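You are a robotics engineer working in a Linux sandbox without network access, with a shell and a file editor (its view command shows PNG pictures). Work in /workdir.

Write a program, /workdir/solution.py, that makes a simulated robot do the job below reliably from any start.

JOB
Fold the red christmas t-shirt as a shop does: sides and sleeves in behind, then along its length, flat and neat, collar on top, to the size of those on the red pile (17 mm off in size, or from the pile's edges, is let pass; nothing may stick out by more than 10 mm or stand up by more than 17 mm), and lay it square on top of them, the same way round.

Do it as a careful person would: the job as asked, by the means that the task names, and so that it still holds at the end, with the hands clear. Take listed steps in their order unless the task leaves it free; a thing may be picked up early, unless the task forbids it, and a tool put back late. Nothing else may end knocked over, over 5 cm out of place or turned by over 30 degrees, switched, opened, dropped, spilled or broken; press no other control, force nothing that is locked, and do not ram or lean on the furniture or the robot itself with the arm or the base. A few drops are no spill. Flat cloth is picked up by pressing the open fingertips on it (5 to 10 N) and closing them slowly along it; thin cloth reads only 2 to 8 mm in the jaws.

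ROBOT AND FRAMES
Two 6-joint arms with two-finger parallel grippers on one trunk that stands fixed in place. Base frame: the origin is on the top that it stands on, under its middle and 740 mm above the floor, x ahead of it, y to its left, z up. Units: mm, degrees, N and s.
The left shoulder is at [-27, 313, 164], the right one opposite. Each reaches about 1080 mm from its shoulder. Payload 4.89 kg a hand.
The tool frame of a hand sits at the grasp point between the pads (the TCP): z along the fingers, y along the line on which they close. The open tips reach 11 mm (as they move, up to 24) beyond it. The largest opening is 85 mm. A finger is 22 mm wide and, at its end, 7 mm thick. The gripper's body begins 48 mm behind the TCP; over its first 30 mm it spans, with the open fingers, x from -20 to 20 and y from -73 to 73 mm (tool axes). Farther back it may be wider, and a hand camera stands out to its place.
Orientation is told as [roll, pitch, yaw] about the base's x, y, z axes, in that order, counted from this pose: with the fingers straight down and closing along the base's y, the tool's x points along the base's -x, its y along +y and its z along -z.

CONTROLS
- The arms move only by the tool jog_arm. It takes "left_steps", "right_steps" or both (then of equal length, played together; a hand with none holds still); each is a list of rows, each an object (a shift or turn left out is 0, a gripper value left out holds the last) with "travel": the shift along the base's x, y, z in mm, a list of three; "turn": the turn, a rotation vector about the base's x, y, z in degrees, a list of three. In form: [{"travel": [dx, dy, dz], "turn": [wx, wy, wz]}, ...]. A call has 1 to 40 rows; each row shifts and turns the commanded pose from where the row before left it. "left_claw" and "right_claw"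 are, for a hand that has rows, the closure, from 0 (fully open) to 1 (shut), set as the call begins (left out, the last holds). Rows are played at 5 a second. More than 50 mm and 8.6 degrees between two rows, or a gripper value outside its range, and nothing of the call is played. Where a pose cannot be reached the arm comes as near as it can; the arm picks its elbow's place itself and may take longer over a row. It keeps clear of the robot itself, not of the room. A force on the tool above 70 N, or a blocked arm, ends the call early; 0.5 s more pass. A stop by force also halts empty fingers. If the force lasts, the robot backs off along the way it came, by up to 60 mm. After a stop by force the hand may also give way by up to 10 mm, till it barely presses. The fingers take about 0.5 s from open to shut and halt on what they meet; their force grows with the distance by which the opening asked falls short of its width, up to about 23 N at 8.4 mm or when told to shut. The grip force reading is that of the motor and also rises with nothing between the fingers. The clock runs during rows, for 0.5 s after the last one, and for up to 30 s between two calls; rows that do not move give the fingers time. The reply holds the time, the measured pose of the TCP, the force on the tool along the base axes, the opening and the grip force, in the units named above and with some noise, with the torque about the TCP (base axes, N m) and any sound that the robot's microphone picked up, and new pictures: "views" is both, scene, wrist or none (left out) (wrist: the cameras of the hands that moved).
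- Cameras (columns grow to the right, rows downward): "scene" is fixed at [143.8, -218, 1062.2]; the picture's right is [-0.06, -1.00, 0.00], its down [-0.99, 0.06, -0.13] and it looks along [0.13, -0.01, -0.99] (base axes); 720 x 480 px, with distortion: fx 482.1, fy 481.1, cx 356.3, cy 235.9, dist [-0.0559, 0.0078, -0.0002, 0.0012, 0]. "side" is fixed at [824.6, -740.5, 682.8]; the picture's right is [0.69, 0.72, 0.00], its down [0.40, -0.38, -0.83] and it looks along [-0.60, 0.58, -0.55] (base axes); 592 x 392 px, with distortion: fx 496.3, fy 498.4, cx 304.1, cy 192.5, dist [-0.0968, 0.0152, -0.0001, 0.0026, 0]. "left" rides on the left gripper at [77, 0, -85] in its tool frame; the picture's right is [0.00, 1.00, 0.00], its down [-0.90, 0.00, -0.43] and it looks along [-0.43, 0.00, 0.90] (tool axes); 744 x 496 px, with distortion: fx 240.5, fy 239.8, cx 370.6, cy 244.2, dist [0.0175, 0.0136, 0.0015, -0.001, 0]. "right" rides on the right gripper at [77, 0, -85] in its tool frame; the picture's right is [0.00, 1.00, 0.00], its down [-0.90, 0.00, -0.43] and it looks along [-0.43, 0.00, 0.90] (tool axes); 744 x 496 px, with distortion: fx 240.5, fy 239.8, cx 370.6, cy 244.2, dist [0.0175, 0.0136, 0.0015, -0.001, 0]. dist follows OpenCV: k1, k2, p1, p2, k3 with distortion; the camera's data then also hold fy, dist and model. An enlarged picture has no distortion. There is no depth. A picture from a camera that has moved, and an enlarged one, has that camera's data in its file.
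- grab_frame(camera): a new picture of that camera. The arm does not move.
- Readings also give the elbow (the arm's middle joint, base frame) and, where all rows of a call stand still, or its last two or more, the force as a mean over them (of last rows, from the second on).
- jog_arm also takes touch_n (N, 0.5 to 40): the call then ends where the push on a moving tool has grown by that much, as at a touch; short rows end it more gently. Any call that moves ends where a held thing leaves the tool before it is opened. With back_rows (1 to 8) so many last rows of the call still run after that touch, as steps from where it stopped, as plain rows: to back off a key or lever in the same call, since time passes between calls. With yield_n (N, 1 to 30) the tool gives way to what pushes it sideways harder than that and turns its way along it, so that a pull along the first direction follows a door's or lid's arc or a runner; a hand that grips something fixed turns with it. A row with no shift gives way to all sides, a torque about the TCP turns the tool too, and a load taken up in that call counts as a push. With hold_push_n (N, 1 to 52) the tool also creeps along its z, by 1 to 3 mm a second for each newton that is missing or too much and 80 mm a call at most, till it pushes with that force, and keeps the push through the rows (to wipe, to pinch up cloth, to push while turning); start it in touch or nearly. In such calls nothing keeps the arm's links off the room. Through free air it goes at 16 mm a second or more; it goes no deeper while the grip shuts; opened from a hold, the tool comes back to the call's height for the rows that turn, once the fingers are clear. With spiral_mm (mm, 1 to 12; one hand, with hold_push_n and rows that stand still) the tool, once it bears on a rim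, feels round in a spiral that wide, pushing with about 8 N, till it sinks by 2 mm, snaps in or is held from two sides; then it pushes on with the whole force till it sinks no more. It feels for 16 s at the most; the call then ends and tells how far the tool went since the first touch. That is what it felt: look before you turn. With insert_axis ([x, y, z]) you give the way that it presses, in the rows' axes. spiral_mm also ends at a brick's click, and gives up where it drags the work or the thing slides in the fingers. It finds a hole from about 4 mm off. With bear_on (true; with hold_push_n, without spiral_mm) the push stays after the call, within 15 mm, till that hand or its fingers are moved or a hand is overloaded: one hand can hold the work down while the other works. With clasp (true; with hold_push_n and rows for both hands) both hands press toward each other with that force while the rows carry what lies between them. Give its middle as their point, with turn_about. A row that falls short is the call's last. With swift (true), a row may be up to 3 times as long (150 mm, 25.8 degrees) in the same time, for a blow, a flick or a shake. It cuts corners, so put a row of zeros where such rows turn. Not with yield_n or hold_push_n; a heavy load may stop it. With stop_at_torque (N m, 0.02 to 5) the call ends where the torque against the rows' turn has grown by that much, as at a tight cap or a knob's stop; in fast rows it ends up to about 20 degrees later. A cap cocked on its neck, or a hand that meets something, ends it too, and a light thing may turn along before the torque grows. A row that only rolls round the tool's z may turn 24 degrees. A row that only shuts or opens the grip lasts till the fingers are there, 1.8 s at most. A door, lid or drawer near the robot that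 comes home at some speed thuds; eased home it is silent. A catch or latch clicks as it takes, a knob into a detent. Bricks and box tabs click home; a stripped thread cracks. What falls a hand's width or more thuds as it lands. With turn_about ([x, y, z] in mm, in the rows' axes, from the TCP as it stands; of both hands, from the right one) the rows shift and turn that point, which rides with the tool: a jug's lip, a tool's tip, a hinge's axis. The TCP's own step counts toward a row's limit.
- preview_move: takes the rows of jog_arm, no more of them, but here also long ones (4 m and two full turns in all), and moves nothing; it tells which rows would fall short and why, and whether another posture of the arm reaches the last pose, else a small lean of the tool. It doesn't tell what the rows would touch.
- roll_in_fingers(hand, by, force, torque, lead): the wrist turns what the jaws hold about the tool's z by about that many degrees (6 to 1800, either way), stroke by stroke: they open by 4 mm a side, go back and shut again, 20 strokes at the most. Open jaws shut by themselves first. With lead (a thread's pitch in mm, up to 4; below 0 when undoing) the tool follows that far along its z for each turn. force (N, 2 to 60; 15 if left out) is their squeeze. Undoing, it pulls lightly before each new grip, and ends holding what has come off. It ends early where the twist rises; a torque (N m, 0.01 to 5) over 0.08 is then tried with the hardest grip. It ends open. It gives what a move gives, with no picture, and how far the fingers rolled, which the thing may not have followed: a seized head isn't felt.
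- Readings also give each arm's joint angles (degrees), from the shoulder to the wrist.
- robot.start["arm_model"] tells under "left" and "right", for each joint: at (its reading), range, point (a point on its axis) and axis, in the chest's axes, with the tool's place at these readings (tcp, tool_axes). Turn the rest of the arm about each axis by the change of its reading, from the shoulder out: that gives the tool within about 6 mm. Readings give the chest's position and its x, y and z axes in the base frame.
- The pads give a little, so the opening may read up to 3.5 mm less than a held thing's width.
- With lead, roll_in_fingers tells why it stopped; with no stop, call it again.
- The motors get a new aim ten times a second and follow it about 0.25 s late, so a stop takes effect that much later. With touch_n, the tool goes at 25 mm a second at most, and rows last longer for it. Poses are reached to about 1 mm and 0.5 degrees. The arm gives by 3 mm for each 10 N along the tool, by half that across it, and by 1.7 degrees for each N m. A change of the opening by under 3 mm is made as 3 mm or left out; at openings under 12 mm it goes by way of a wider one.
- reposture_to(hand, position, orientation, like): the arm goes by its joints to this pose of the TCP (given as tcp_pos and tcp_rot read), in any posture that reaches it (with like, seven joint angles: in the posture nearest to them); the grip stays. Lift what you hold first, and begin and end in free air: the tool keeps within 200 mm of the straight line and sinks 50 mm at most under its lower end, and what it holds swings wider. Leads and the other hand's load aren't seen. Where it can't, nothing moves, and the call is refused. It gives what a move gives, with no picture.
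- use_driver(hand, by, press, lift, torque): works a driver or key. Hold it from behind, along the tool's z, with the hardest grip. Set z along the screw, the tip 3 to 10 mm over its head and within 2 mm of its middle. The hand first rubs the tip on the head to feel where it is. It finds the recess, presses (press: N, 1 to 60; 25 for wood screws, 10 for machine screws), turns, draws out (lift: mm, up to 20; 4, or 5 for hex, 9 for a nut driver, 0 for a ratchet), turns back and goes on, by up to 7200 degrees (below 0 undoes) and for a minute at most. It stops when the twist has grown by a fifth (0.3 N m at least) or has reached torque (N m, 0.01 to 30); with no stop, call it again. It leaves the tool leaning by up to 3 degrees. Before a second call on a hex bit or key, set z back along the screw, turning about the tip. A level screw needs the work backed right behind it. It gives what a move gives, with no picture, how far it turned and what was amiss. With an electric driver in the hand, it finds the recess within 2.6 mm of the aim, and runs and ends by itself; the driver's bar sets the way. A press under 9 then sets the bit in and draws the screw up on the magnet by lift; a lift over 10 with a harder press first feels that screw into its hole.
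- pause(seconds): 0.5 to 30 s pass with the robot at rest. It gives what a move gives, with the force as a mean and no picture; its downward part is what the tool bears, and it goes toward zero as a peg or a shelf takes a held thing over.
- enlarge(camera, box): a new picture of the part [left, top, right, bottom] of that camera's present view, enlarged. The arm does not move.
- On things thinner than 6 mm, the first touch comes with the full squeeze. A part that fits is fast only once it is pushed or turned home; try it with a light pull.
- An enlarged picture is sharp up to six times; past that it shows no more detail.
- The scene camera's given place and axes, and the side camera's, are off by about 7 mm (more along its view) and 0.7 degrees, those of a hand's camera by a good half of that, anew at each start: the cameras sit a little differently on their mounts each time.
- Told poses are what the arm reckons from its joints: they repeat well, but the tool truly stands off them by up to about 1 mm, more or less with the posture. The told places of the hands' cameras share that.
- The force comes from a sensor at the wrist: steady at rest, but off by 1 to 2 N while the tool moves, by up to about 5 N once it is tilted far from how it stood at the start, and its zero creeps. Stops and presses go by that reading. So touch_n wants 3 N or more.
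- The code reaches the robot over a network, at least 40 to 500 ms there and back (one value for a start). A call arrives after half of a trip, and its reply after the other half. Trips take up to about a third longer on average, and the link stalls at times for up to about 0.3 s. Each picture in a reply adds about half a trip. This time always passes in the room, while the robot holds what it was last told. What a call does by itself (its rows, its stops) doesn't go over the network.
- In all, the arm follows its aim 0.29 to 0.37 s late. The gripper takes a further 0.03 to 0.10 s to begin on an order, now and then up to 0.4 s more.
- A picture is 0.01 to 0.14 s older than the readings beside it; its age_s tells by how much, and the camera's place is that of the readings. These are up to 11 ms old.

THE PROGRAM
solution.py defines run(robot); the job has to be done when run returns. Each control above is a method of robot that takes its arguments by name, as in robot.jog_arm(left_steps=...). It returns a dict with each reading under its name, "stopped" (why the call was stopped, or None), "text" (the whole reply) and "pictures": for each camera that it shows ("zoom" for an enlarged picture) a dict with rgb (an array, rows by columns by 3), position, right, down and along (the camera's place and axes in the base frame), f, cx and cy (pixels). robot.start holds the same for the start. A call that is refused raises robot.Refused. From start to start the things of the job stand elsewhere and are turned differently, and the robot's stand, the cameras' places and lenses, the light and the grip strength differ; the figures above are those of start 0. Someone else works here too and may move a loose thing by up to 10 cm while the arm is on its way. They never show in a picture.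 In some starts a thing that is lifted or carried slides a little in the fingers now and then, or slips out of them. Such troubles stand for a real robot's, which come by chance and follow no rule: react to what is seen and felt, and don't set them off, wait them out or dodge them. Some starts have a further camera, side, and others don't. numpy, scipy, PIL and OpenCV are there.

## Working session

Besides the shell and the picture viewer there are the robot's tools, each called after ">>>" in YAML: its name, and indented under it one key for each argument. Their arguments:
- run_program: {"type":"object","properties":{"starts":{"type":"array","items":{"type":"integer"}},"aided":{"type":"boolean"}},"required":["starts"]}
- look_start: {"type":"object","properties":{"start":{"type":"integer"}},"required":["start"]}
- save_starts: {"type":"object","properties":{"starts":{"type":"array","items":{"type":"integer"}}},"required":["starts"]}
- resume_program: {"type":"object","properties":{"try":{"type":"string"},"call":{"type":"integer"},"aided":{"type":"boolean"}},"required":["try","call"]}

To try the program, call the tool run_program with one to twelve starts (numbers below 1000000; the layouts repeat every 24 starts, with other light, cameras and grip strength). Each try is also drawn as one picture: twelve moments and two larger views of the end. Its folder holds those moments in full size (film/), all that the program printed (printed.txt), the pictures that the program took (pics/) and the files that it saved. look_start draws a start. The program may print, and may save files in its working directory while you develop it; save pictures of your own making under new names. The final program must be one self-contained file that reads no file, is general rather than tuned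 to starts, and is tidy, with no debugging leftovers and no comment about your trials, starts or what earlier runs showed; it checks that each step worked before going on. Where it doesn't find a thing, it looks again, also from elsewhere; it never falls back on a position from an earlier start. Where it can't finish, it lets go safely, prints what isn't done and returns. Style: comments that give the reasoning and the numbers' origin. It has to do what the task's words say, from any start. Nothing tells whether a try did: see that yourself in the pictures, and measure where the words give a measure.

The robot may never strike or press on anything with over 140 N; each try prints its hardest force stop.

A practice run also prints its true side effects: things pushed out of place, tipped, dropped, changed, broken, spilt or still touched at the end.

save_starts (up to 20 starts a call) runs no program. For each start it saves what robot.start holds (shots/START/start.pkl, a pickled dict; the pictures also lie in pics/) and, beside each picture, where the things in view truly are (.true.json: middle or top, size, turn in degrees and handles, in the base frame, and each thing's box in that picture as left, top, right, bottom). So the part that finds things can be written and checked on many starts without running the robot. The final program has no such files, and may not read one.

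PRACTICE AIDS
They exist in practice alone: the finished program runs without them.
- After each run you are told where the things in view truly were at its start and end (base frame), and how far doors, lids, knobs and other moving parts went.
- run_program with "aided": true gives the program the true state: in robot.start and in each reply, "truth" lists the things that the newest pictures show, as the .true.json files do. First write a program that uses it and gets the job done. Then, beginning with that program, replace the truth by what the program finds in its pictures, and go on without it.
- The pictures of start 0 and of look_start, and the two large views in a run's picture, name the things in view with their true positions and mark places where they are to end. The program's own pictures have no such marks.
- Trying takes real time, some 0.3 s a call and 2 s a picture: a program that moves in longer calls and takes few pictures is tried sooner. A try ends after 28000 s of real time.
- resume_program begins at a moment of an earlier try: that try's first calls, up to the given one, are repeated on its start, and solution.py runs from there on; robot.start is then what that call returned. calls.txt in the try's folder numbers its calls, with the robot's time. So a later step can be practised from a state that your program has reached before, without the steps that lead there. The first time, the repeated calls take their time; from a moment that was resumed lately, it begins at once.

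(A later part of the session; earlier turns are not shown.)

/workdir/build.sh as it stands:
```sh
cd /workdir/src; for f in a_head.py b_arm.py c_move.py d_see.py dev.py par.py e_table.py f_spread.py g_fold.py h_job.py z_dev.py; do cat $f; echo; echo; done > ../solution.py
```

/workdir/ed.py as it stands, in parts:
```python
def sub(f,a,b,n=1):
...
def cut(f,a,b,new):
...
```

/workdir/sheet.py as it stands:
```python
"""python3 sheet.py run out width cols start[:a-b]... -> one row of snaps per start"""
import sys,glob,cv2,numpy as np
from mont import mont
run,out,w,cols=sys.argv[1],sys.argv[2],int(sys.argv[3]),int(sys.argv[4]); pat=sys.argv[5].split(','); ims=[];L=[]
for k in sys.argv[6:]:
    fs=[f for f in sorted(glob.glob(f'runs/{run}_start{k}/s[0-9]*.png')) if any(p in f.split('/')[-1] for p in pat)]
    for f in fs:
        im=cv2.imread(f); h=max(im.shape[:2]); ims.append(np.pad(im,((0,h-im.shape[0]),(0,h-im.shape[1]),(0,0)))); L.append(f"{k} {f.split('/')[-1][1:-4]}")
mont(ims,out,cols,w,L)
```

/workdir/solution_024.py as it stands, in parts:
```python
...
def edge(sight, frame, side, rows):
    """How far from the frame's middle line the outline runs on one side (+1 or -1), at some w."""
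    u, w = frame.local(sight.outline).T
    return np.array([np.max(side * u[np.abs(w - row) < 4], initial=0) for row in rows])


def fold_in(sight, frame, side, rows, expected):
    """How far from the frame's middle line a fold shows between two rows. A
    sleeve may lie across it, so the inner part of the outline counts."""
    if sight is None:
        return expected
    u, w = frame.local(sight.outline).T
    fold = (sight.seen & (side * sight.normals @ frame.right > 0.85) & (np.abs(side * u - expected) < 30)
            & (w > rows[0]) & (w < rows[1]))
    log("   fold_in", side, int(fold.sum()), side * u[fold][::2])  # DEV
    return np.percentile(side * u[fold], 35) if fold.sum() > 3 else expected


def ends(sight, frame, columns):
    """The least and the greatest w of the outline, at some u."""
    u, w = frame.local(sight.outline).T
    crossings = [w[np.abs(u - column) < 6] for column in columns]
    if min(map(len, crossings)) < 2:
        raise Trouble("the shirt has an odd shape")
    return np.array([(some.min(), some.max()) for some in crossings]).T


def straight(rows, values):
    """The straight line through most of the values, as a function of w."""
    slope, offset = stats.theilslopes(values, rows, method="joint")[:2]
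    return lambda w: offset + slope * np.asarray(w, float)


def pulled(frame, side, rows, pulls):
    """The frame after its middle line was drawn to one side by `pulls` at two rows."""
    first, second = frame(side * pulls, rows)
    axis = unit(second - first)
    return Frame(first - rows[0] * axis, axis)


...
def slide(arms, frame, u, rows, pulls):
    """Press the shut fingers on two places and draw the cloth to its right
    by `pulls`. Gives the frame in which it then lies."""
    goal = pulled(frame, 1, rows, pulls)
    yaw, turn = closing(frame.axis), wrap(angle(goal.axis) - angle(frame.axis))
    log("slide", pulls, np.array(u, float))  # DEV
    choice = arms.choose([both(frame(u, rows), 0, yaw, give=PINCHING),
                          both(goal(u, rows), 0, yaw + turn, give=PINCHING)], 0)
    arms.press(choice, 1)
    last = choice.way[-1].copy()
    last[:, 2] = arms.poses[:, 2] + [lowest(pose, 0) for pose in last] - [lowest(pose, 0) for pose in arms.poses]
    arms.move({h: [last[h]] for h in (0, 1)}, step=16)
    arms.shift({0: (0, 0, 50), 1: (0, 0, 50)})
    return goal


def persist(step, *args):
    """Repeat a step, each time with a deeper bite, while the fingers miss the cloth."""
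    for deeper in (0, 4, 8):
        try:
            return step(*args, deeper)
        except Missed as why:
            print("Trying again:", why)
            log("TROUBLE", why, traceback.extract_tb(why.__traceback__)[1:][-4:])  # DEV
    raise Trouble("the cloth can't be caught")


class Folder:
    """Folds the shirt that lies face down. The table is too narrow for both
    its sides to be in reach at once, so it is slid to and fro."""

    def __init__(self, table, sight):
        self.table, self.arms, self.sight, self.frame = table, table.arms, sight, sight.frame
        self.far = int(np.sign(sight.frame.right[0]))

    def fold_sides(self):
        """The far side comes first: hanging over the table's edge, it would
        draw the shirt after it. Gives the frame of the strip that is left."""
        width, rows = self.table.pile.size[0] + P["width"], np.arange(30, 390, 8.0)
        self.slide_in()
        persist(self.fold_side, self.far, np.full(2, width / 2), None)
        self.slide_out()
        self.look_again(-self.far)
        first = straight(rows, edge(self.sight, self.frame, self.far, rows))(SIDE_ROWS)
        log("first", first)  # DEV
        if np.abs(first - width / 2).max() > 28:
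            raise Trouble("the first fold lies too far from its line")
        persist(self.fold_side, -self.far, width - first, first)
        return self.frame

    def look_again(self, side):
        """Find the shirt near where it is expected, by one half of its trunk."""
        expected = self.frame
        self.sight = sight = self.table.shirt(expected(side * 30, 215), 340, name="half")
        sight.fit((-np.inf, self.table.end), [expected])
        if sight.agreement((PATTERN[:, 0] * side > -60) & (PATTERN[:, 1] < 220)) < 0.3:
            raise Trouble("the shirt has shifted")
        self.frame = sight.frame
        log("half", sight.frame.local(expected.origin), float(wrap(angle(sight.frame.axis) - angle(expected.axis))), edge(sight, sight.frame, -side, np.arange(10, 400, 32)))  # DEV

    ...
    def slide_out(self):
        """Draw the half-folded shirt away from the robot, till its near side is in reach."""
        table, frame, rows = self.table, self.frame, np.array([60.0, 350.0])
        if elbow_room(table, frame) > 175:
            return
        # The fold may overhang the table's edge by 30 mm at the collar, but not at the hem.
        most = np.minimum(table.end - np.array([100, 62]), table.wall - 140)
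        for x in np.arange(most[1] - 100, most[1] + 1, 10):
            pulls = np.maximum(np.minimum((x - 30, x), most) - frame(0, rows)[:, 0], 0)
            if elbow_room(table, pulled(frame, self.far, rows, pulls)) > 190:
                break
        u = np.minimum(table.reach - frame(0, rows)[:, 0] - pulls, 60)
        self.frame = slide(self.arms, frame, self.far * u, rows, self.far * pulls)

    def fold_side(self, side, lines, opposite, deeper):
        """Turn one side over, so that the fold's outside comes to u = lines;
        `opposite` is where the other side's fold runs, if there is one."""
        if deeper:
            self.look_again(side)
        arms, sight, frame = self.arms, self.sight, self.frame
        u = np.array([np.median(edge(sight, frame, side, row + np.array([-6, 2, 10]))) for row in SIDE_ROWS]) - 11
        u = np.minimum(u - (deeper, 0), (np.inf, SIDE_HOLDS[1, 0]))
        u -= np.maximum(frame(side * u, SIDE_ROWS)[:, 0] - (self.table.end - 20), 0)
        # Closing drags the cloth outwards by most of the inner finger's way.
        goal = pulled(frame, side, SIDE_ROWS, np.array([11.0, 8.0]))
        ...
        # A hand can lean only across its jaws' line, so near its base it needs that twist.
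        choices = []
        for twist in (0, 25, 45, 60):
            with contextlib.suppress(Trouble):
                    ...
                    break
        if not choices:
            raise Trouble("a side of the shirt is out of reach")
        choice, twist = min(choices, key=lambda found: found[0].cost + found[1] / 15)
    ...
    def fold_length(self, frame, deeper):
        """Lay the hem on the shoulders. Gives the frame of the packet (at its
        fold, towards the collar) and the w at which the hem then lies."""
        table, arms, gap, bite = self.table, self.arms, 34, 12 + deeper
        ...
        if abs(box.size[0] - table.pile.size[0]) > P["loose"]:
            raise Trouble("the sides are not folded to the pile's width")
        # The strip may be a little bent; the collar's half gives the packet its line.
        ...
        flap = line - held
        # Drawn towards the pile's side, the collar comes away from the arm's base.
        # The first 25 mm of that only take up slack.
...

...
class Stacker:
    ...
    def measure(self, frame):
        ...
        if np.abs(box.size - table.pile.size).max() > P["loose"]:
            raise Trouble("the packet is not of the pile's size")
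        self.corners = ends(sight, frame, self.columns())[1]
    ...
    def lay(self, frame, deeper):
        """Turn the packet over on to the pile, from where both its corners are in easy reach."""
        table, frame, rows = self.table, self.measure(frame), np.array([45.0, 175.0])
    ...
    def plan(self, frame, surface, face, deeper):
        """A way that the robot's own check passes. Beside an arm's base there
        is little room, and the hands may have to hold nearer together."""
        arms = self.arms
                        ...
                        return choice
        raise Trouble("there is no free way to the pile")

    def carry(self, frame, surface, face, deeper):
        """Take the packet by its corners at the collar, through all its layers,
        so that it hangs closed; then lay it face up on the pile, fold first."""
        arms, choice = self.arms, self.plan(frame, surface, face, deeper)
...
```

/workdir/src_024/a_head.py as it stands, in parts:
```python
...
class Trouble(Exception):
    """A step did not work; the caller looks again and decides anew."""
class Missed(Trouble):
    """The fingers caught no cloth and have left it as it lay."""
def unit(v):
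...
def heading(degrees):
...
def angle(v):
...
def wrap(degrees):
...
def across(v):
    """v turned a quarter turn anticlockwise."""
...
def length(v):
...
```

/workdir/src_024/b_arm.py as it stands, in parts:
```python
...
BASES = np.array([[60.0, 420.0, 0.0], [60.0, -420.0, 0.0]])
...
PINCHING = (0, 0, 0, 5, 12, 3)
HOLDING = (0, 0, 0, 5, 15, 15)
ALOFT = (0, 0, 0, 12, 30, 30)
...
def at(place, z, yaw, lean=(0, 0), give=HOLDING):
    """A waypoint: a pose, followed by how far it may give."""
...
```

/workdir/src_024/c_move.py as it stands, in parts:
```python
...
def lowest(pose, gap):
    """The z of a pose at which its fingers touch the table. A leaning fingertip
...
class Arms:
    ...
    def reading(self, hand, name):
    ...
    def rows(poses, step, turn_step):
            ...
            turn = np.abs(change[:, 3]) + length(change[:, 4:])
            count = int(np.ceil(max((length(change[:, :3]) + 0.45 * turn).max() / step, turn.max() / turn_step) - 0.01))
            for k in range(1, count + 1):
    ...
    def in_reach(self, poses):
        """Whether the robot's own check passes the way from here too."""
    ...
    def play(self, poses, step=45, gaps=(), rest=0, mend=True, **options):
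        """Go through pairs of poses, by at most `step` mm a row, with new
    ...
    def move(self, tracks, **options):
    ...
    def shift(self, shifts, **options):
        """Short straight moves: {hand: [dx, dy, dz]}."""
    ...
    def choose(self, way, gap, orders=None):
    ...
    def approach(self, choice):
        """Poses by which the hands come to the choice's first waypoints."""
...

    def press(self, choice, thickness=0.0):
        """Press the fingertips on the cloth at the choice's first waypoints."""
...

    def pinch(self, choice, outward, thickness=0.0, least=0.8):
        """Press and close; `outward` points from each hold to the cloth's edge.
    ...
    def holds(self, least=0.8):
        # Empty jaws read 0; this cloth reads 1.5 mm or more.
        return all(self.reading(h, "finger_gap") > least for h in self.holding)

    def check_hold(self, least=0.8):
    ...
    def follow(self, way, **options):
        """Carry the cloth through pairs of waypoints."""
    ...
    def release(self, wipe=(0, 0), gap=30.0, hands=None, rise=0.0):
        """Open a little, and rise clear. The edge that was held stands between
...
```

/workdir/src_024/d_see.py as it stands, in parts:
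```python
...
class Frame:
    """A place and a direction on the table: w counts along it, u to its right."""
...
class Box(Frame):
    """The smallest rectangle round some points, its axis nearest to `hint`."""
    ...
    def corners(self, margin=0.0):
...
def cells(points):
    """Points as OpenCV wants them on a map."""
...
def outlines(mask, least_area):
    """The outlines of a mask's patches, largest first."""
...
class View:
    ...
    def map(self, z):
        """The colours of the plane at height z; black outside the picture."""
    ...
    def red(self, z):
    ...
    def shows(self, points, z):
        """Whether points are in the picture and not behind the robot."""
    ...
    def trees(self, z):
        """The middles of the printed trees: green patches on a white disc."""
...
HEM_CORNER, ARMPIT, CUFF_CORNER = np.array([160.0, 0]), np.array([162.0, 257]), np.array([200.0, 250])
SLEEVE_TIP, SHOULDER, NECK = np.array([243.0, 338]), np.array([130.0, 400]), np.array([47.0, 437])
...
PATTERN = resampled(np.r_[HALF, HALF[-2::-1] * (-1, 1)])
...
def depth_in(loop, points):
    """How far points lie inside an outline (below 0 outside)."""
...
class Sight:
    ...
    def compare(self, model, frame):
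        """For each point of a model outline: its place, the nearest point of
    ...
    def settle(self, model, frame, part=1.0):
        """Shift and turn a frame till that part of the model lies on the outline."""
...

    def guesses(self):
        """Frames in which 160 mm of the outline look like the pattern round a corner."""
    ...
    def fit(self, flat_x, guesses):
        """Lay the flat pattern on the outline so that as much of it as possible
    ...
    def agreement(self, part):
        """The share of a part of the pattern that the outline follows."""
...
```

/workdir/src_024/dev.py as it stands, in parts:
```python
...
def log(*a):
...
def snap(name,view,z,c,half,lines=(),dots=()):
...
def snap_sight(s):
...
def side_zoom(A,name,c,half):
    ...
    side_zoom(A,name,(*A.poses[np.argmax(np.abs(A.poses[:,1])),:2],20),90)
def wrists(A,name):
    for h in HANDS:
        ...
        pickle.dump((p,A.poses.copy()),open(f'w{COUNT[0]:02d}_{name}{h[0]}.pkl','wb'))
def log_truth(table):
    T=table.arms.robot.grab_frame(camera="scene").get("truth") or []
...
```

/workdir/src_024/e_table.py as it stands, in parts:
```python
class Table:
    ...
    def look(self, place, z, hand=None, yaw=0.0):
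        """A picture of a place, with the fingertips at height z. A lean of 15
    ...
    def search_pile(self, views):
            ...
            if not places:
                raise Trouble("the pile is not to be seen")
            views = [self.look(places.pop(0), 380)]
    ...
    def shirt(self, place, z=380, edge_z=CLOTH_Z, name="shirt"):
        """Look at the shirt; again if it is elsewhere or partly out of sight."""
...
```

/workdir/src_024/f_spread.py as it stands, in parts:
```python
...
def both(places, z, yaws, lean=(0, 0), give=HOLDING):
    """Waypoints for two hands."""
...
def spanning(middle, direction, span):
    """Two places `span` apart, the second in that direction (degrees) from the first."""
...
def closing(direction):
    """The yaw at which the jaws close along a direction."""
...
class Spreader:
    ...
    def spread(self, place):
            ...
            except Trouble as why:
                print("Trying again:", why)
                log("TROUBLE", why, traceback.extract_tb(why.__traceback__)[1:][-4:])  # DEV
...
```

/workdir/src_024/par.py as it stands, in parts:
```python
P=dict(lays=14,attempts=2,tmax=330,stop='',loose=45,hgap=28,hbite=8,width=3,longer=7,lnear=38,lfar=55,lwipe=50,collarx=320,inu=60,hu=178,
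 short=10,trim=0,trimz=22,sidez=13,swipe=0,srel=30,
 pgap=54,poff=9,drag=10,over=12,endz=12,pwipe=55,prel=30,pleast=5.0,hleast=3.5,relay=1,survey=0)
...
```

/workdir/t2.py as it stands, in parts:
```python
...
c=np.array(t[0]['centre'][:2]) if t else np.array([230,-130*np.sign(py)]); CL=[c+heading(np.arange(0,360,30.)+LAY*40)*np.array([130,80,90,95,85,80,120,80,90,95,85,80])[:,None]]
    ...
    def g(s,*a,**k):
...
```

>>> run_program:
  starts: [1]
  aided: true

```text
start 1: the program ran to its end; ended at 13 s after 1 calls; force stops 0; side effects: none; picture: runs/026_start1/film.png
truly, at the start (base frame, mm): red christmas t-shirt middle [124.0, -143.0, 26.0], its own corners (two of the hem, then the upper outer ends) [[105.0, -142.0, 1.0], [155.0, -186.0, 1.0], [187.0, -214.0, 5.0], [39.0, -93.0, 1.0]], the middle of its top edge [160.0, -252.0, 1.0], 24% lying open
truly, at the end (base frame, mm): red christmas t-shirt middle [124.0, -143.0, 26.0], its own corners (two of the hem, then the upper outer ends) [[105.0, -142.0, 1.0], [155.0, -186.0, 1.0], [187.0, -214.0, 5.0], [39.0, -93.0, 1.0]], the middle of its top edge [160.0, -252.0, 1.0], 24% lying open
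real 3233.4 7.9
```

```bash
cd /workdir; cat > e1.py <<'E'
from ed import *
sub('c_move.py','turn.max() / turn_step) - 0.01))','turn.max() / turn_step) - 0.001))')
cut('c_move.py','    def press(self','    def pinch(self','''    def press(self, choice, thickness=0.0, force=7.5):
        """Press the fingertips on the cloth at the choice's first waypoints."""
        hands, gap = choice.hands, choice.gap
        *over, last = self.approach(choice)

        def down_to(z):
            target = last.copy()
            for h in hands:
                target[h, 2] += z + thickness + lowest(last[h], gap)
            return target

        def pushes():
            return np.array([self.reading(h, "wrist_force")[2] for h in hands])

        self.play([*over, down_to(30), down_to(8), down_to(0)])
        # The arm gives 0.3 mm a newton. Loose cloth gives more and a leaning
        # finger may jam, so each step tells how long the next has to be.
        stiffness = np.full(len(hands), 3.3)
        for _ in range(9):
            before = pushes()
            good = (before > 0.67 * force) & (before < 1.5 * force)
            if good.all():
                return
            step = np.where(good, 0, np.clip((force - before) / stiffness, -3, 3))
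            target = self.poses.copy()
            target[hands, 2] -= step
            self.play([target])
            stiffness = np.clip(np.abs(pushes() - before) / (np.abs(step) + 0.01), 0.8, 20)

''')
sub('b_arm.py','HOLDING = (0, 0, 0, 5, 15, 15)','SLIDING = (0, 0, 0, 40, 15, 15)\nHOLDING = (0, 0, 0, 5, 15, 15)')
E
python3 e1.py; cat ed.py; cat > src/g_fold.py <<'E'
# ---------------------------------------------------------------------------
# Folding
# ---------------------------------------------------------------------------

def edge(sight, frame, side, rows):
    """How far from the frame's middle line the outline runs on one side (+1 or -1), at some w."""
    u, w = frame.local(sight.outline).T
    return np.array([np.max(side * u[np.abs(w - row) < 4], initial=0) for row in rows])


def fold_in(sight, frame, side, rows, expected):
    """How far from the frame's middle line a fold shows between two rows. A
    sleeve may lie across it, so the inner part of the outline counts."""
    if sight is None:
        return expected
    u, w = frame.local(sight.outline).T
    fold = (sight.seen & (side * sight.normals @ frame.right > 0.85) & (np.abs(side * u - expected) < 30)
            & (w > rows[0]) & (w < rows[1]))
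    log("   fold_in", side, int(fold.sum()), side * u[fold][::2])  # DEV
    return np.percentile(side * u[fold], 35) if fold.sum() > 3 else expected


def ends(sight, frame, columns):
    """The least and the greatest w of the outline, at some u."""
    u, w = frame.local(sight.outline).T
    crossings = [w[np.abs(u - column) < 6] for column in columns]
    if min(map(len, crossings)) < 2:
        raise Trouble("the shirt has an odd shape")
    return np.array([(some.min(), some.max()) for some in crossings]).T


def straight(rows, values):
    """The straight line through most of the values, as a function of w."""
    slope, offset = stats.theilslopes(values, rows, method="joint")[:2]
    return lambda w: offset + slope * np.asarray(w, float)


def pulled(frame, side, rows, pulls):
    """The frame after its middle line was drawn to one side by `pulls` at two rows."""
    first, second = frame(side * pulls, rows)
    axis = unit(second - first)
    return Frame(first - rows[0] * axis, axis)


def drag(arms, choice, thickness, force):
    """Press on the cloth at the choice's first waypoints and take it along to its last."""
    arms.press(choice, thickness, force)
    last = choice.way[-1].copy()
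    for h in choice.hands:
        last[h, 2] = arms.poses[h, 2] + lowest(last[h], choice.gap) - lowest(arms.poses[h], choice.gap)
    arms.move({h: [last[h]] for h in choice.hands}, step=16)
    arms.shift({h: (0, 0, 50) for h in choice.hands})


def slide(arms, frame, u, rows, pulls):
    """Press the shut fingers on two places and draw the cloth to its right
    by `pulls`. Gives the frame in which it then lies."""
    goal = pulled(frame, 1, rows, pulls)
    yaw, turn = closing(frame.axis), wrap(angle(goal.axis) - angle(frame.axis))
    log("slide", pulls, np.array(u, float))  # DEV
    drag(arms, arms.choose([both(frame(u, rows), 0, yaw, give=SLIDING),
                            both(goal(u, rows), 0, yaw + turn, give=SLIDING)], 0), 1, 7.5)
    return goal


def persist(step, *args):
    """Repeat a step, each time with a deeper bite, while the fingers miss the cloth."""
    for deeper in (0, 4, 8):
        try:
            return step(*args, deeper)
        except Missed as why:
            print("Trying again:", why)
            log("TROUBLE", why, traceback.extract_tb(why.__traceback__)[1:][-4:])  # DEV
    raise Trouble("the cloth can't be caught")


# A side is held at the hem's corner and on the sleeve's upper edge, 26 mm beyond
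# the trunk's width: the rest of the sleeve then hangs down outside and comes to
# lie on the flap, short of the fold.
SIDE_HOLDS = np.array([[HEM_CORNER[0] - 11, 10.0], [P["hu"], 361.0 - 0.55 * (P["hu"] - 178)]])
SIDE_ROWS, SIDE_GAP = SIDE_HOLDS[:, 1], 30.0
END_ZONES = ((12, 90), (330, 405))      # the rows by which a fold is judged for each of those holds
SLIDE_ROWS = np.array([60.0, 335.0])


class Folder:
    """Folds the shirt that lies face down. The table is too narrow for both
    its sides to be in reach at once, so it is slid to and fro."""

    def __init__(self, table, sight):
        self.table, self.arms, self.sight, self.frame = table, table.arms, sight, sight.frame
        self.far = int(np.sign(sight.frame.right[0]))

    def fold_sides(self):
        """The far side comes first: hanging over the table's edge, it would
        draw the shirt after it. Gives the frame of the strip that is left."""
        width = self.table.pile.size[0] + P["width"]
        self.slide_in()
        # Once let go, a fold eases outwards by 3 mm; over the other sleeve, by 10.
        persist(self.fold_side, self.far, np.full(2, width / 2 - 3), None)
        self.look_again(-self.far)
        if np.abs(self.far_fold() - width / 2).max() > 25:
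            raise Trouble("the first fold lies too far from its line")
        self.slide_out()
        first = self.far_fold()
        log("first", first)  # DEV
        persist(self.fold_side, -self.far, width - first - (2, 10), first)
        return self.frame

    def far_fold(self):
        return np.array([np.percentile(edge(self.sight, self.frame, self.far, np.arange(*zone, 8.0)), 70)
                         for zone in END_ZONES])

    def look_again(self, side):
        """Find the shirt near where it is expected, by one half of its trunk."""
        expected = self.frame
        self.sight = sight = self.table.shirt(expected(side * 30, 215), 340, name="half")
        half = (PATTERN[:, 0] * side > -60) & (PATTERN[:, 1] < 220)
        sight.fit((-np.inf, self.table.end), [expected])
        if sight.agreement(half) < 0.3:
            sight.fit((-np.inf, self.table.end), [expected] + [
                guess for guess in sight.guesses() if guess.axis @ expected.axis > 0.9
                and length(guess.origin - expected.origin) < 150])
        if sight.agreement(half) < 0.3:
            raise Trouble("the shirt does not lie flat any more")
        self.frame = sight.frame
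        log("half", sight.frame.local(expected.origin), float(wrap(angle(sight.frame.axis) - angle(expected.axis))), edge(sight, sight.frame, -side, np.arange(10, 400, 32)))  # DEV

    def slide_in(self):
        """Draw the flat shirt towards the robot, while its far side is out of reach."""
        for slack in (8, 20, 20):
            beyond = self.frame(self.far * SIDE_HOLDS[:, 0], SIDE_ROWS)[:, 0] - self.table.reach
            if beyond.max() < slack:
                return
            pulls = np.interp(SLIDE_ROWS, SIDE_ROWS, np.maximum(beyond + 8, 0))
            self.frame = slide(self.arms, self.frame, -self.far * P["inu"], SLIDE_ROWS, -self.far * pulls)
            self.look_again(self.far)

    def elbow_room(self, frame):
        """How well a hand reaches the near sleeve of a shirt that lies there. It has to
        lean by 23 degrees at 160 mm from its base, and by more straight ahead of it."""
        hold = frame(*(SIDE_HOLDS[1] * (-self.far, 1)))
        return length(hold - self.table.place(*BASES[0, :2])) - 0.3 * max(abs(hold[1]) - 360, 0)

    def slide_out(self):
        """Draw the half-folded shirt away from the robot, till its near side is in
        reach. The fold has to stay on the table, or its flap would fall open."""
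        table = self.table
        most = np.minimum(table.end - np.array([100, P["most"]]), table.wall - 140)
        for enough, least in ((175, 12), (160, 25), (160, 25)):
            frame = self.frame
            for x in np.arange(most[1] - 100, most[1] + 1, 10):
                pulls = np.maximum(np.minimum((x - 30, x), most) - frame(0, SLIDE_ROWS)[:, 0], 0)
                if self.elbow_room(pulled(frame, self.far, SLIDE_ROWS, pulls)) > 190:
                    break
            if self.elbow_room(frame) > enough or pulls[1] < least:
                return
            u = np.minimum(table.reach - frame(0, SLIDE_ROWS)[:, 0] - pulls, 60)
            self.frame = slide(self.arms, frame, self.far * u, SLIDE_ROWS, self.far * pulls)
            self.look_again(-self.far)

    def fold_side(self, side, lines, opposite, deeper):
        """Turn one side over, so that the fold's outside comes to u = lines;
        `opposite` is where the other side's fold runs, if there is one."""
        if deeper:
            self.look_again(side)
        arms, sight, frame = self.arms, self.sight, self.frame
        u = np.array([np.median(edge(sight, frame, side, row + np.array([-6, 2, 10]))) for row in SIDE_ROWS]) - 11
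        u = np.minimum(u - (deeper, 0), (np.inf, SIDE_HOLDS[1, 0]))
        u -= np.maximum(frame(side * u, SIDE_ROWS)[:, 0] - (self.table.end - 20), 0)
        if np.any(u < lines + 30):
            raise Trouble("a side of the shirt does not lie flat")
        # Closing drags the cloth outwards by most of the inner finger's way.
        goal = pulled(frame, side, SIDE_ROWS, np.array([11.0, 8.0]))

        def choice_at(twist):
            # The jaws on the sleeve are twisted from across the shirt towards its length.
            jaws, rows = heading(np.array([0.0, -twist])), SIDE_ROWS - (0, deeper + twist / 9)
            held_u, held_w = (np.c_[u, rows] - SIDE_GAP / 2 * jaws).T
            yaw, line = closing(frame(side * jaws[:, 0], jaws[:, 1]) - frame.origin), lines + P["short"]
            flap = held_u - line
            way = [both(frame(side * u, rows), 0, yaw, give=PINCHING), both(frame(side * (u + 4), held_w), 14, yaw)]
            # The flap rolls over in a low arc, drawn 6 mm longer to keep it smooth.
            way += [both(goal(side * (line + out * flap), held_w + (0, 6)), z + up * np.minimum(0.8 * flap, 75), yaw)
                    for out, z, up in ((1, 14, 0), (0.5, 10, 0.7), (-0.1, 10, 1), (-0.7, 14, 0.5), (-1, 22, 0))]
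            return arms.choose(way, SIDE_GAP)

        # A hand can lean only across its jaws' line, so near its base it needs that twist.
        choices = []
        for twist in (0, 25, 45, 60, 75):
            with contextlib.suppress(Trouble):
                choices.append((choice_at(twist), twist))
                if choices[-1][0].cost < 4:
                    break
        if not choices:
            raise Trouble("a side of the shirt is out of reach")
        choice, twist = min(choices, key=lambda found: found[0].cost + found[1] / 15)
        log("side", side, twist, np.array(lines), u, goal.origin, float(angle(goal.axis)), choice.way[0, :, :6])  # DEV
        arms.pinch(choice, side * frame.right)
        arms.follow(choice.way[1:], step=25, rest=1)
        # The flap has stopped short. Each hand's camera shows how far the fold
        # has still to roll; the hand goes twice as far.
        shifts = {}
        for k, hand in enumerate(choice.hands):
            near = self.table.sight(self.table.view(hand), 8.0, goal(0, SIDE_ROWS[k]))
            ahead = fold_in(near, goal, side, END_ZONES[k], lines[k] + P["short"]) - lines[k]
            log("trim", k, float(ahead))  # DEV
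            if opposite is not None and k == 0:
                # At the hem the other fold shows too, and tells how far the whole shirt has slid.
                ahead += (fold_in(near, goal, -side, END_ZONES[k], opposite[k]) - opposite[k]) / 2
                log("trim+", float(ahead))  # DEV
            shifts[hand] = (*(-side * np.clip(2 * ahead, 0, 80) * goal.right), -9)
        arms.shift(shifts, step=14)
        arms.release()
        self.frame = goal

    def fold_length(self, frame, deeper):
        """Lay the hem on the shoulders. Gives the frame of the packet (at its
        fold, towards the collar), and the outline of its collar's end in that frame."""
        table, arms, gap, bite = self.table, self.arms, 34, 12 + deeper
        sight = table.shirt(frame(0, 215), 300, 6.0, "strip")
        snap_sight(sight)  # DEV
        side_zoom(arms, "strip", frame(0, 290), 150)  # DEV
        box = Box(sight.outline, frame.axis)
        frame, rows = Frame(box(0, -box.size[1] / 2), box.axis), np.arange(14, 390, 8.0)
        left, right = (edge(sight, frame, side, rows) for side in (-1, 1))
        log("strip", box.size, left[::4], right[::4], ends(sight, frame, (-78, 78)))  # DEV
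        if P["stop"] == "strip": raise Done  # DEV
        if not -16 - P["loose"] < box.size[0] - table.pile.size[0] < 22 + P["loose"] or abs(box.size[1] - NECK[1]) > 40:
            raise Trouble("the sides are not folded to the pile's width")
        # The strip may be a little bent; the collar's half gives the packet its line.
        hem_middle = frame(np.median((right - left)[:5]) / 2, 0)
        frame = pulled(frame, 1, rows[[0, -1]], straight(rows[22:], (right - left)[22:] / 2)(rows[[0, -1]]))
        columns = np.array([-68.0, 68.0])
        grasps = frame.local(hem_middle)[0] + columns
        held = ends(sight, frame, grasps)[0] + bite + gap / 2
        shoulders, model = ends(sight, frame, (-70, 70))[1].min(), frame.local(sight.outline)
        # The hem's edge unrolls 29 mm beyond the fingers. It has to end 12 to 28 mm
        # short of the shoulders, for a pinch there to catch both halves; within
        # that, the fold goes where the packet gets the pile's length in the end.
        landing = 2 * (model[:, 1].max() - table.pile.size[1] - P["longer"]) - held.mean()
        landing = np.clip(landing, shoulders - P["lfar"], shoulders - P["lnear"])
        line = (held.mean() + landing) / 2
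        flap = line - held
        # Drawn towards the pile's side, the collar comes away from the arm's base.
        # The first 25 mm of that only take up slack.
        pull = min(table.side * frame(0, shoulders)[1] - 235, table.side * frame(0, line)[1] - table.border - 55)
        pull = max(pull + 25, gap / 2 + 8)
        low, yaw = table.top + 30 if pull > 40 else 25, closing(frame.axis)

        def arc(goal, points):
            return [both(goal(1.03 * columns, line + out * flap), z, yaw) for out, z in points]

        goal, descent = Frame(frame(0, -pull), frame.axis), ((0.8, 65), (1, 20))
        choice = arms.choose([both(frame(grasps, held - gap / 2), 0, yaw, give=PINCHING),
                              both(frame(grasps, held - gap / 2 + 4), low, yaw)]
                             + arc(goal, ((-1 + 0.002 * low, low), (-0.4, 115), (0.3, 115), *descent)), gap)
        arms.pinch(choice, -frame.axis, 2)
        arms.follow(choice.way[1:-2], step=30, rest=1)
        # Half way over, a hand's camera shows where the pull has left the collar.
        model, last = model, choice.way[-2:].copy()
        part, best = model[:, 1] > shoulders - 90, 0.45
        for hand in (int(table.side < 0), int(table.side > 0)):
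            collar = table.sight(table.view(hand), 6.0, goal(0, 370))
            found, share = collar.find(model, part, goal) if collar else (goal, 0)
            if collar: snap("arc", collar.view, 6.0, goal(0, 300), 200, [goal(*model.T)], [(p, (0, 255, 0)) for p in found(*model[part].T)])  # DEV
            log("arc", pull, landing, shoulders, share, goal.local(found(0, 400)), float(wrap(angle(found.axis) - angle(goal.axis))))  # DEV
            if share > best:
                best, better = share, found
            if best > 0.7:
                break
        if best > 0.45:
            last[..., :2], goal = better(*np.moveaxis(goal.local(last[..., :2]), -1, 0)), better
        arms.follow(last, step=30)
        arms.release(P["lwipe"] * goal.axis)
        return Frame(goal(0, line), goal.axis), model - (0, line)
E
cat > src/g_stack.py <<'E'
# ---------------------------------------------------------------------------
# Stacking
# ---------------------------------------------------------------------------

SHRINK = 16.0                   # a packet that has hung lies this much shorter than when it was folded


class Stacker:
    """Lays the folded packet on the pile. It lies face down, its hem's half on
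    top; `model` is the outline of the strip that it was folded from."""

    def __init__(self, table, frame, model):
        self.table, self.arms, self.frame, self.model = table, table.arms, frame, model
        self.sight = self.size = self.sides = None

    def measure(self):
        """Find the packet's frame, its size, and the sides of its collar's half."""
        table, model = self.table, self.model
        self.sight = sight = table.shirt(self.frame(0, 115), 250, 14.0, "packet")
        box = Box(sight.outline, self.frame.axis)
        self.frame, self.size = Frame(box(0, -box.size[1] / 2), box.axis), box.size
        over = box.size - table.pile.size - (0, SHRINK)
        # The hem's half may lie a little askew and hide the sides of the other.
        top = model[:, 1].max()
        found, share = sight.find(model, model[:, 1] > top - 45, Frame(self.frame(0, box.size[1] - top), box.axis))
        u = self.frame.local(found(*model[np.abs(model[:, 1] - top + 55) < 12].T))[:, 0]
        self.sides = np.array([-edge(sight, self.frame, -1, [box.size[1] - 55])[0], edge(sight, self.frame, 1, [box.size[1] - 55])[0]])
        log("packet", box.size, self.sides, share, np.array([u.min(), u.max()]), *(edge(sight, self.frame, s, np.arange(10, 200, 32)) for s in (-1, 1)))  # DEV
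        snap("packet", sight.view, 14.0, box.origin, 160, [], [(p, (0, 255, 0)) for p in found(*model[model[:, 1] > top - 75].T)])  # DEV
        side_zoom(self.arms, "packet", self.frame(0, 115), 150)  # DEV
        if not (-16 - P["loose"] < over[0] < 26 + P["loose"] and abs(over[1]) < 20 + P["loose"]):
            raise Trouble("the packet is not of the pile's size")
        if share > 0.5:
            self.sides = np.array([max(self.sides[0], u.min()), min(self.sides[1], u.max())])

    def lay(self, deeper):
        """Turn the packet over on to the pile, from where both its corners are in easy reach."""
        table, far = self.table, np.sign(self.frame.right[0])
        self.measure()
        beyond = self.frame(self.sides - (-20, 20), self.size[1])[:, 0].max() - min(table.reach + 4, table.wall - 110)
        if beyond > 0:
            self.frame = slide(self.arms, self.frame, -40 * far, np.array([45.0, 175.0]), np.full(2, -far * (beyond + 10)))
            self.measure()
        self.carry(deeper)

    def way(self, inset, deeper):
        """The hands' way from the packet to the pile, and their opening."""
        table, pile, frame = self.table, self.table.pile, self.frame
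        columns, gap = self.sides + (inset, -inset), P["pgap"] + 2 * deeper
        # One finger stands just off the packet's end, the other well inside both its halves.
        held = ends(self.sight, frame, columns)[1] + P["poff"] - gap
        goal = Frame(pile(0, -(self.size[1] - SHRINK) / 2), pile.axis)
        turn, yaw = wrap(angle(-pile.axis) - angle(frame.axis)), closing(frame.axis)
        high = table.top + held + 50
        way = [both(frame(columns, held + gap / 2), 0, yaw, give=PINCHING)]
        way += [both(frame(columns, w), z, yaw, give=give) for w, z, give in (
            (held + gap / 2 - 50, 75, HOLDING), (held - 65, 160, ALOFT), (60 + 0 * held, high, ALOFT))]
        way += [both(spanning((frame(0, 60) + goal(0, -10)) / 2, angle(frame.right) + turn / 2, np.ptp(columns)),
                     high, yaw + turn / 2, give=ALOFT)]
        # The fold touches down a little early, so that the packet is drawn smooth.
        way += [both(goal(-1.03 * columns, along * held + w), table.top + up * held + z, yaw + turn, give=ALOFT if up else HOLDING)
                for along, w, up, z in ((0, -P["drag"], 1, 45), (0, -P["drag"], 1, -5), (0.25, 0, 0.8, 0),
                                        (0.7, 0, 0.42, 5), (1, P["over"], 0, P["endz"]))]
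        return way, gap

    def plan(self, deeper):
        """A way that the robot's own check passes. Beside an arm's base there
        is little room, and the hands may have to hold nearer together."""
        arms = self.arms
        for inset, margin in ((19, 14), (19, 26), (30, 14), (30, 26), (30, 40)):
            way, gap = self.way(inset, deeper)
            choices = [c for behind in (False, True) for c in arms.choices(way, gap, None, True, margin, behind)]
            for choice in sorted(choices, key=lambda c: c.cost)[:3]:
                with contextlib.suppress(Trouble):
                    if arms.in_reach([*arms.approach(choice), *choice.way[1:, :, :6]]):
                        log("carry", inset, margin, choice.cost, choice.way[0, :, :6], choice.way[6, :, :6], choice.way[9, :, :6])  # DEV
                        return choice
        raise Trouble("there is no free way to the pile")

    def left_behind(self, grasps):
        """For each hand, the share of the table round its grasp that both cameras still show red."""
        views = [self.table.view(hand) for hand in (0, 1)]
        wrists(self.arms, "lift", views)  # DEV
        shares = []
        for grasp in grasps:
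            u, w = (g.ravel() for g in np.meshgrid(np.arange(-12, 13, 4.0), np.arange(-16, 5, 4.0)))
            places = Frame(grasp, self.frame.axis)(u, w)
            column, row = cells(places).T
            shares.append(np.all([view.red(4.0)[row, column] | ~view.shows(places, 4.0) for view in views], 0).mean())
        for view in views: snap("low", view, 4.0, grasps.mean(0), 150, [Frame(g, self.frame.axis)(np.array([-12, 12, 12, -12]), np.array([-16, -16, 4, 4])) for g in grasps])  # DEV
        log("behind", np.array(shares), [self.arms.reading(h, "finger_gap").item() for h in (0, 1)])  # DEV
        return np.array(shares)

    def carry(self, deeper):
        """Take the packet by its corners at the collar, through all its layers,
        so that it hangs closed; then lay it face up on the pile, fold first."""
        arms, axis, choice = self.arms, self.frame.axis, self.plan(deeper)
        way = choice.way[:, :, :6].copy()
        # Both halves together read 5 mm or more, and 4 as they hang; one half may read as little as 2.
        arms.pinch(choice, axis, 3, P["pleast"])
        arms.play(way[1:2], step=25, rest=2)
        missed = self.left_behind(way[0, :, :2]) > 0.6
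        if missed.any() and not deeper:
            # The hem alone was caught: it is laid back shorter, to bare the shoulder.
            arms.move({h: [at(way[0, h, :2] - (choice.gap / 2 + 12 * missed[h]) * axis, 20, way[0, h, 3], way[0, h, 4:])] for h in (0, 1)}, step=25)
            arms.release(60 * axis)
            raise Missed("the fingers caught only one half of the packet")
        arms.play(way[2:3], step=35, rest=2); self.left_behind(way[0, :, :2])  # DEV
        arms.play(way[2:4], step=35, rest=2)
        arms.check_hold(P["hleast"])
        arms.play(way[4:6], step=35, rest=2)
        arms.check_hold(P["hleast"])
        way[-1, :, 2] += [lowest(pose, 0) for pose in way[-1]]
        arms.play(way[6:], step=25)
        side_zoom(arms, "held", (*self.table.pile.origin, 50), 150)  # DEV
        # Even a newton on the packet would drag it along, so this stroke stays above it.
        arms.release(P["pwipe"] * self.table.pile.axis, P["prel"], rise=P["prise"])


class Inspection:
    """How the shirt lies on the pile, as seen from straight above."""

    def __init__(self, table):
        pile, z = table.pile, table.top + 14
        view = table.look(pile.origin + (10, 0), 300)
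        loops = outlines(view.red(z), 3000)
        if not loops:
            raise Trouble("the pile is not to be seen")
        self.outline = max(loops, key=lambda loop: depth_in(loop, pile.origin))
        local = pile.local(self.outline)
        self.box, self.excess = Box(self.outline, pile.axis), np.r_[-local.min(0), local.max(0)] - np.tile(pile.size / 2, 2)
        self.trees = [pile.local(tree) - pile.local(table.tree) for tree in view.trees(table.top + 22)]
        log("inspect", self.excess, np.array(self.trees), self.box.size, pile.local(self.box.origin), float(wrap(angle(self.box.axis) - angle(pile.axis))))  # DEV
        snap("final", view, z, pile.origin, 160, [pile.corners(4)])  # DEV
        log_truth(table)  # DEV
        side_zoom(table.arms, "final", (*table.pile.origin, 50), 150)  # DEV
        save_final(table, view)  # DEV

    def face_up(self):
        return any(length(tree) < 45 for tree in self.trees)

    def good(self):
        return self.face_up() and self.excess.max() < 13


def nudge(table, shift):
    """Slide the shirt on the pile under a light press of the open fingers."""
    arms, pile = table.arms, table.pile
    start = pile.origin - shift + 35 * unit(shift)
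    log("nudge", pile.local(pile.origin + shift))  # DEV
    choice = arms.choose([[at(place, table.top, closing(across(shift)), give=(0, 0, 0, 40, 15, 2))]
                          for place in (start, start + shift)], 70)
    drag(arms, choice, 22, P["nforce"])
E
cat > e2.py <<'E'
from ed import *
sub('d_see.py','    def guesses(self):','''    def find(self, model, part, frame):
        """Where a part of a model outline lies, near a frame; and the share of it that agrees."""
        frames = [self.settle(model, Frame(frame(0, w), frame.axis), part) for w in (0, -20, 20)]
        return max(((f, (self.compare(model, f)[2][part] < 6).mean()) for f in frames), key=lambda found: found[1])

    def guesses(self):''')
sub('g_fold.py','model, last = model, choice.way[-2:].copy()\n        part, best = model[:, 1] > shoulders - 90, 0.45','last, part, best = choice.way[-2:].copy(), model[:, 1] > shoulders - 90, 0.45')
cut('dev.py','def wrists(A,name)','def log_truth','''def wrists(A,name,views):
    COUNT[0]+=1; pickle.dump(([v.picture for v in views],A.poses.copy()),open(f'w{COUNT[0]:02d}_{name}.pkl','wb'))
def save_final(table,view):
    COUNT[0]+=1; pickle.dump((view.picture,view.place,view.axes,table.pile.corners(),table.pile.axis,table.top,table.tree),open(f'w{COUNT[0]:02d}_final.pkl','wb'))
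''')
E
python3 e2.py; cat build.sh
```

```text
def sub(f,a,b,n=1):
    f='src/'+f if not f.endswith('t2.py') else f
    s=open(f).read(); assert s.count(a)>=1,(f,a); open(f,'w').write(s.replace(a,b) if n==0 else s.replace(a,b,n))
def cut(f,a,b,new):
    f='src/'+f; s=open(f).read(); i=s.index(a); j=s.index(b,i) if b else len(s); open(f,'w').write(s[:i]+new+s[j:])
cd /workdir/src; for f in a_head.py b_arm.py c_move.py d_see.py dev.py par.py e_table.py f_spread.py g_fold.py h_job.py z_dev.py; do cat $f; echo; echo; done > ../solution.py
```

```bash
cd /workdir; python3 sheet.py 024 v/m.png 200 9 shirt 0 6 18; for k in 0 6 18; do echo == $k; grep -E "^(span|spread|TROUBLE|hem|snap.*shirt)" runs/024_start$k/log.txt | sed -E 's/snap ([0-9]+).*/#\1/' | cut -c1-75 | tr '\n' ';' | sed 's/False/F/g;s/True/T/g'; echo; done
```

```text
== 0
#2;spread 0.2 F F [F, F];span 478.3;#4;spread 0.38 F F [T, F];span 538.2;#6;spread 0.26 F F [T, T];TROUBLE the fingers did not catch the cloth ['lay_by_sleeves:1251', 'pinch:;#7;spread 0.27 F F [F, F];span 480.7;#9;spread 0.12 F F [F, F];TROUBLE the shirt's tail is not to be seen ['lay_by_tail:1222'];#11;spread 0.11 F F [F, F];span 441.9;#13;spread 0.35 F F [T, T];span 505.8;#14;spread 0.3 F T [T, T];hem 101.9 -78.1 -10 [1, 0] [275, 56.6] [0.1, -1];span 318.1;
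== 6
#2;spread 0.21 F F [F, F];span 484.3;#4;spread 0.37 F F [T, T];span 414.5;#5;spread 0.23 F F [T, T];span 461.4;#7;spread 0.27 F F [F, F];span 477.3;#9;spread 0.15 F F [F, F];span 482.1;#11;spread 0.24 F F [F, F];span 475.0;#13;spread 0.19 F F [F, F];span 463.1;#15;spread 0.27 F T [T, F];hem -175.9 4.1 -10 [1, 0] [278, 110] [0.1, -1];span 318.3;
== 18
#2;spread 0.18 F F [F, F];span 452.2;#4;spread 0.21 F F [F, F];TROUBLE the shirt's tail is not to be seen ['lay_by_tail:1222'];#6;spread 0.16 F F [F, F];span 449.3;#8;spread 0.3 F F [T, T];span 357.6;#9;spread 0.23 F F [F, F];span 360.6;#11;spread 0.32 F F [F, F];span 503.2;#13;spread 0.26 F F [T, T];span 385.4;
```

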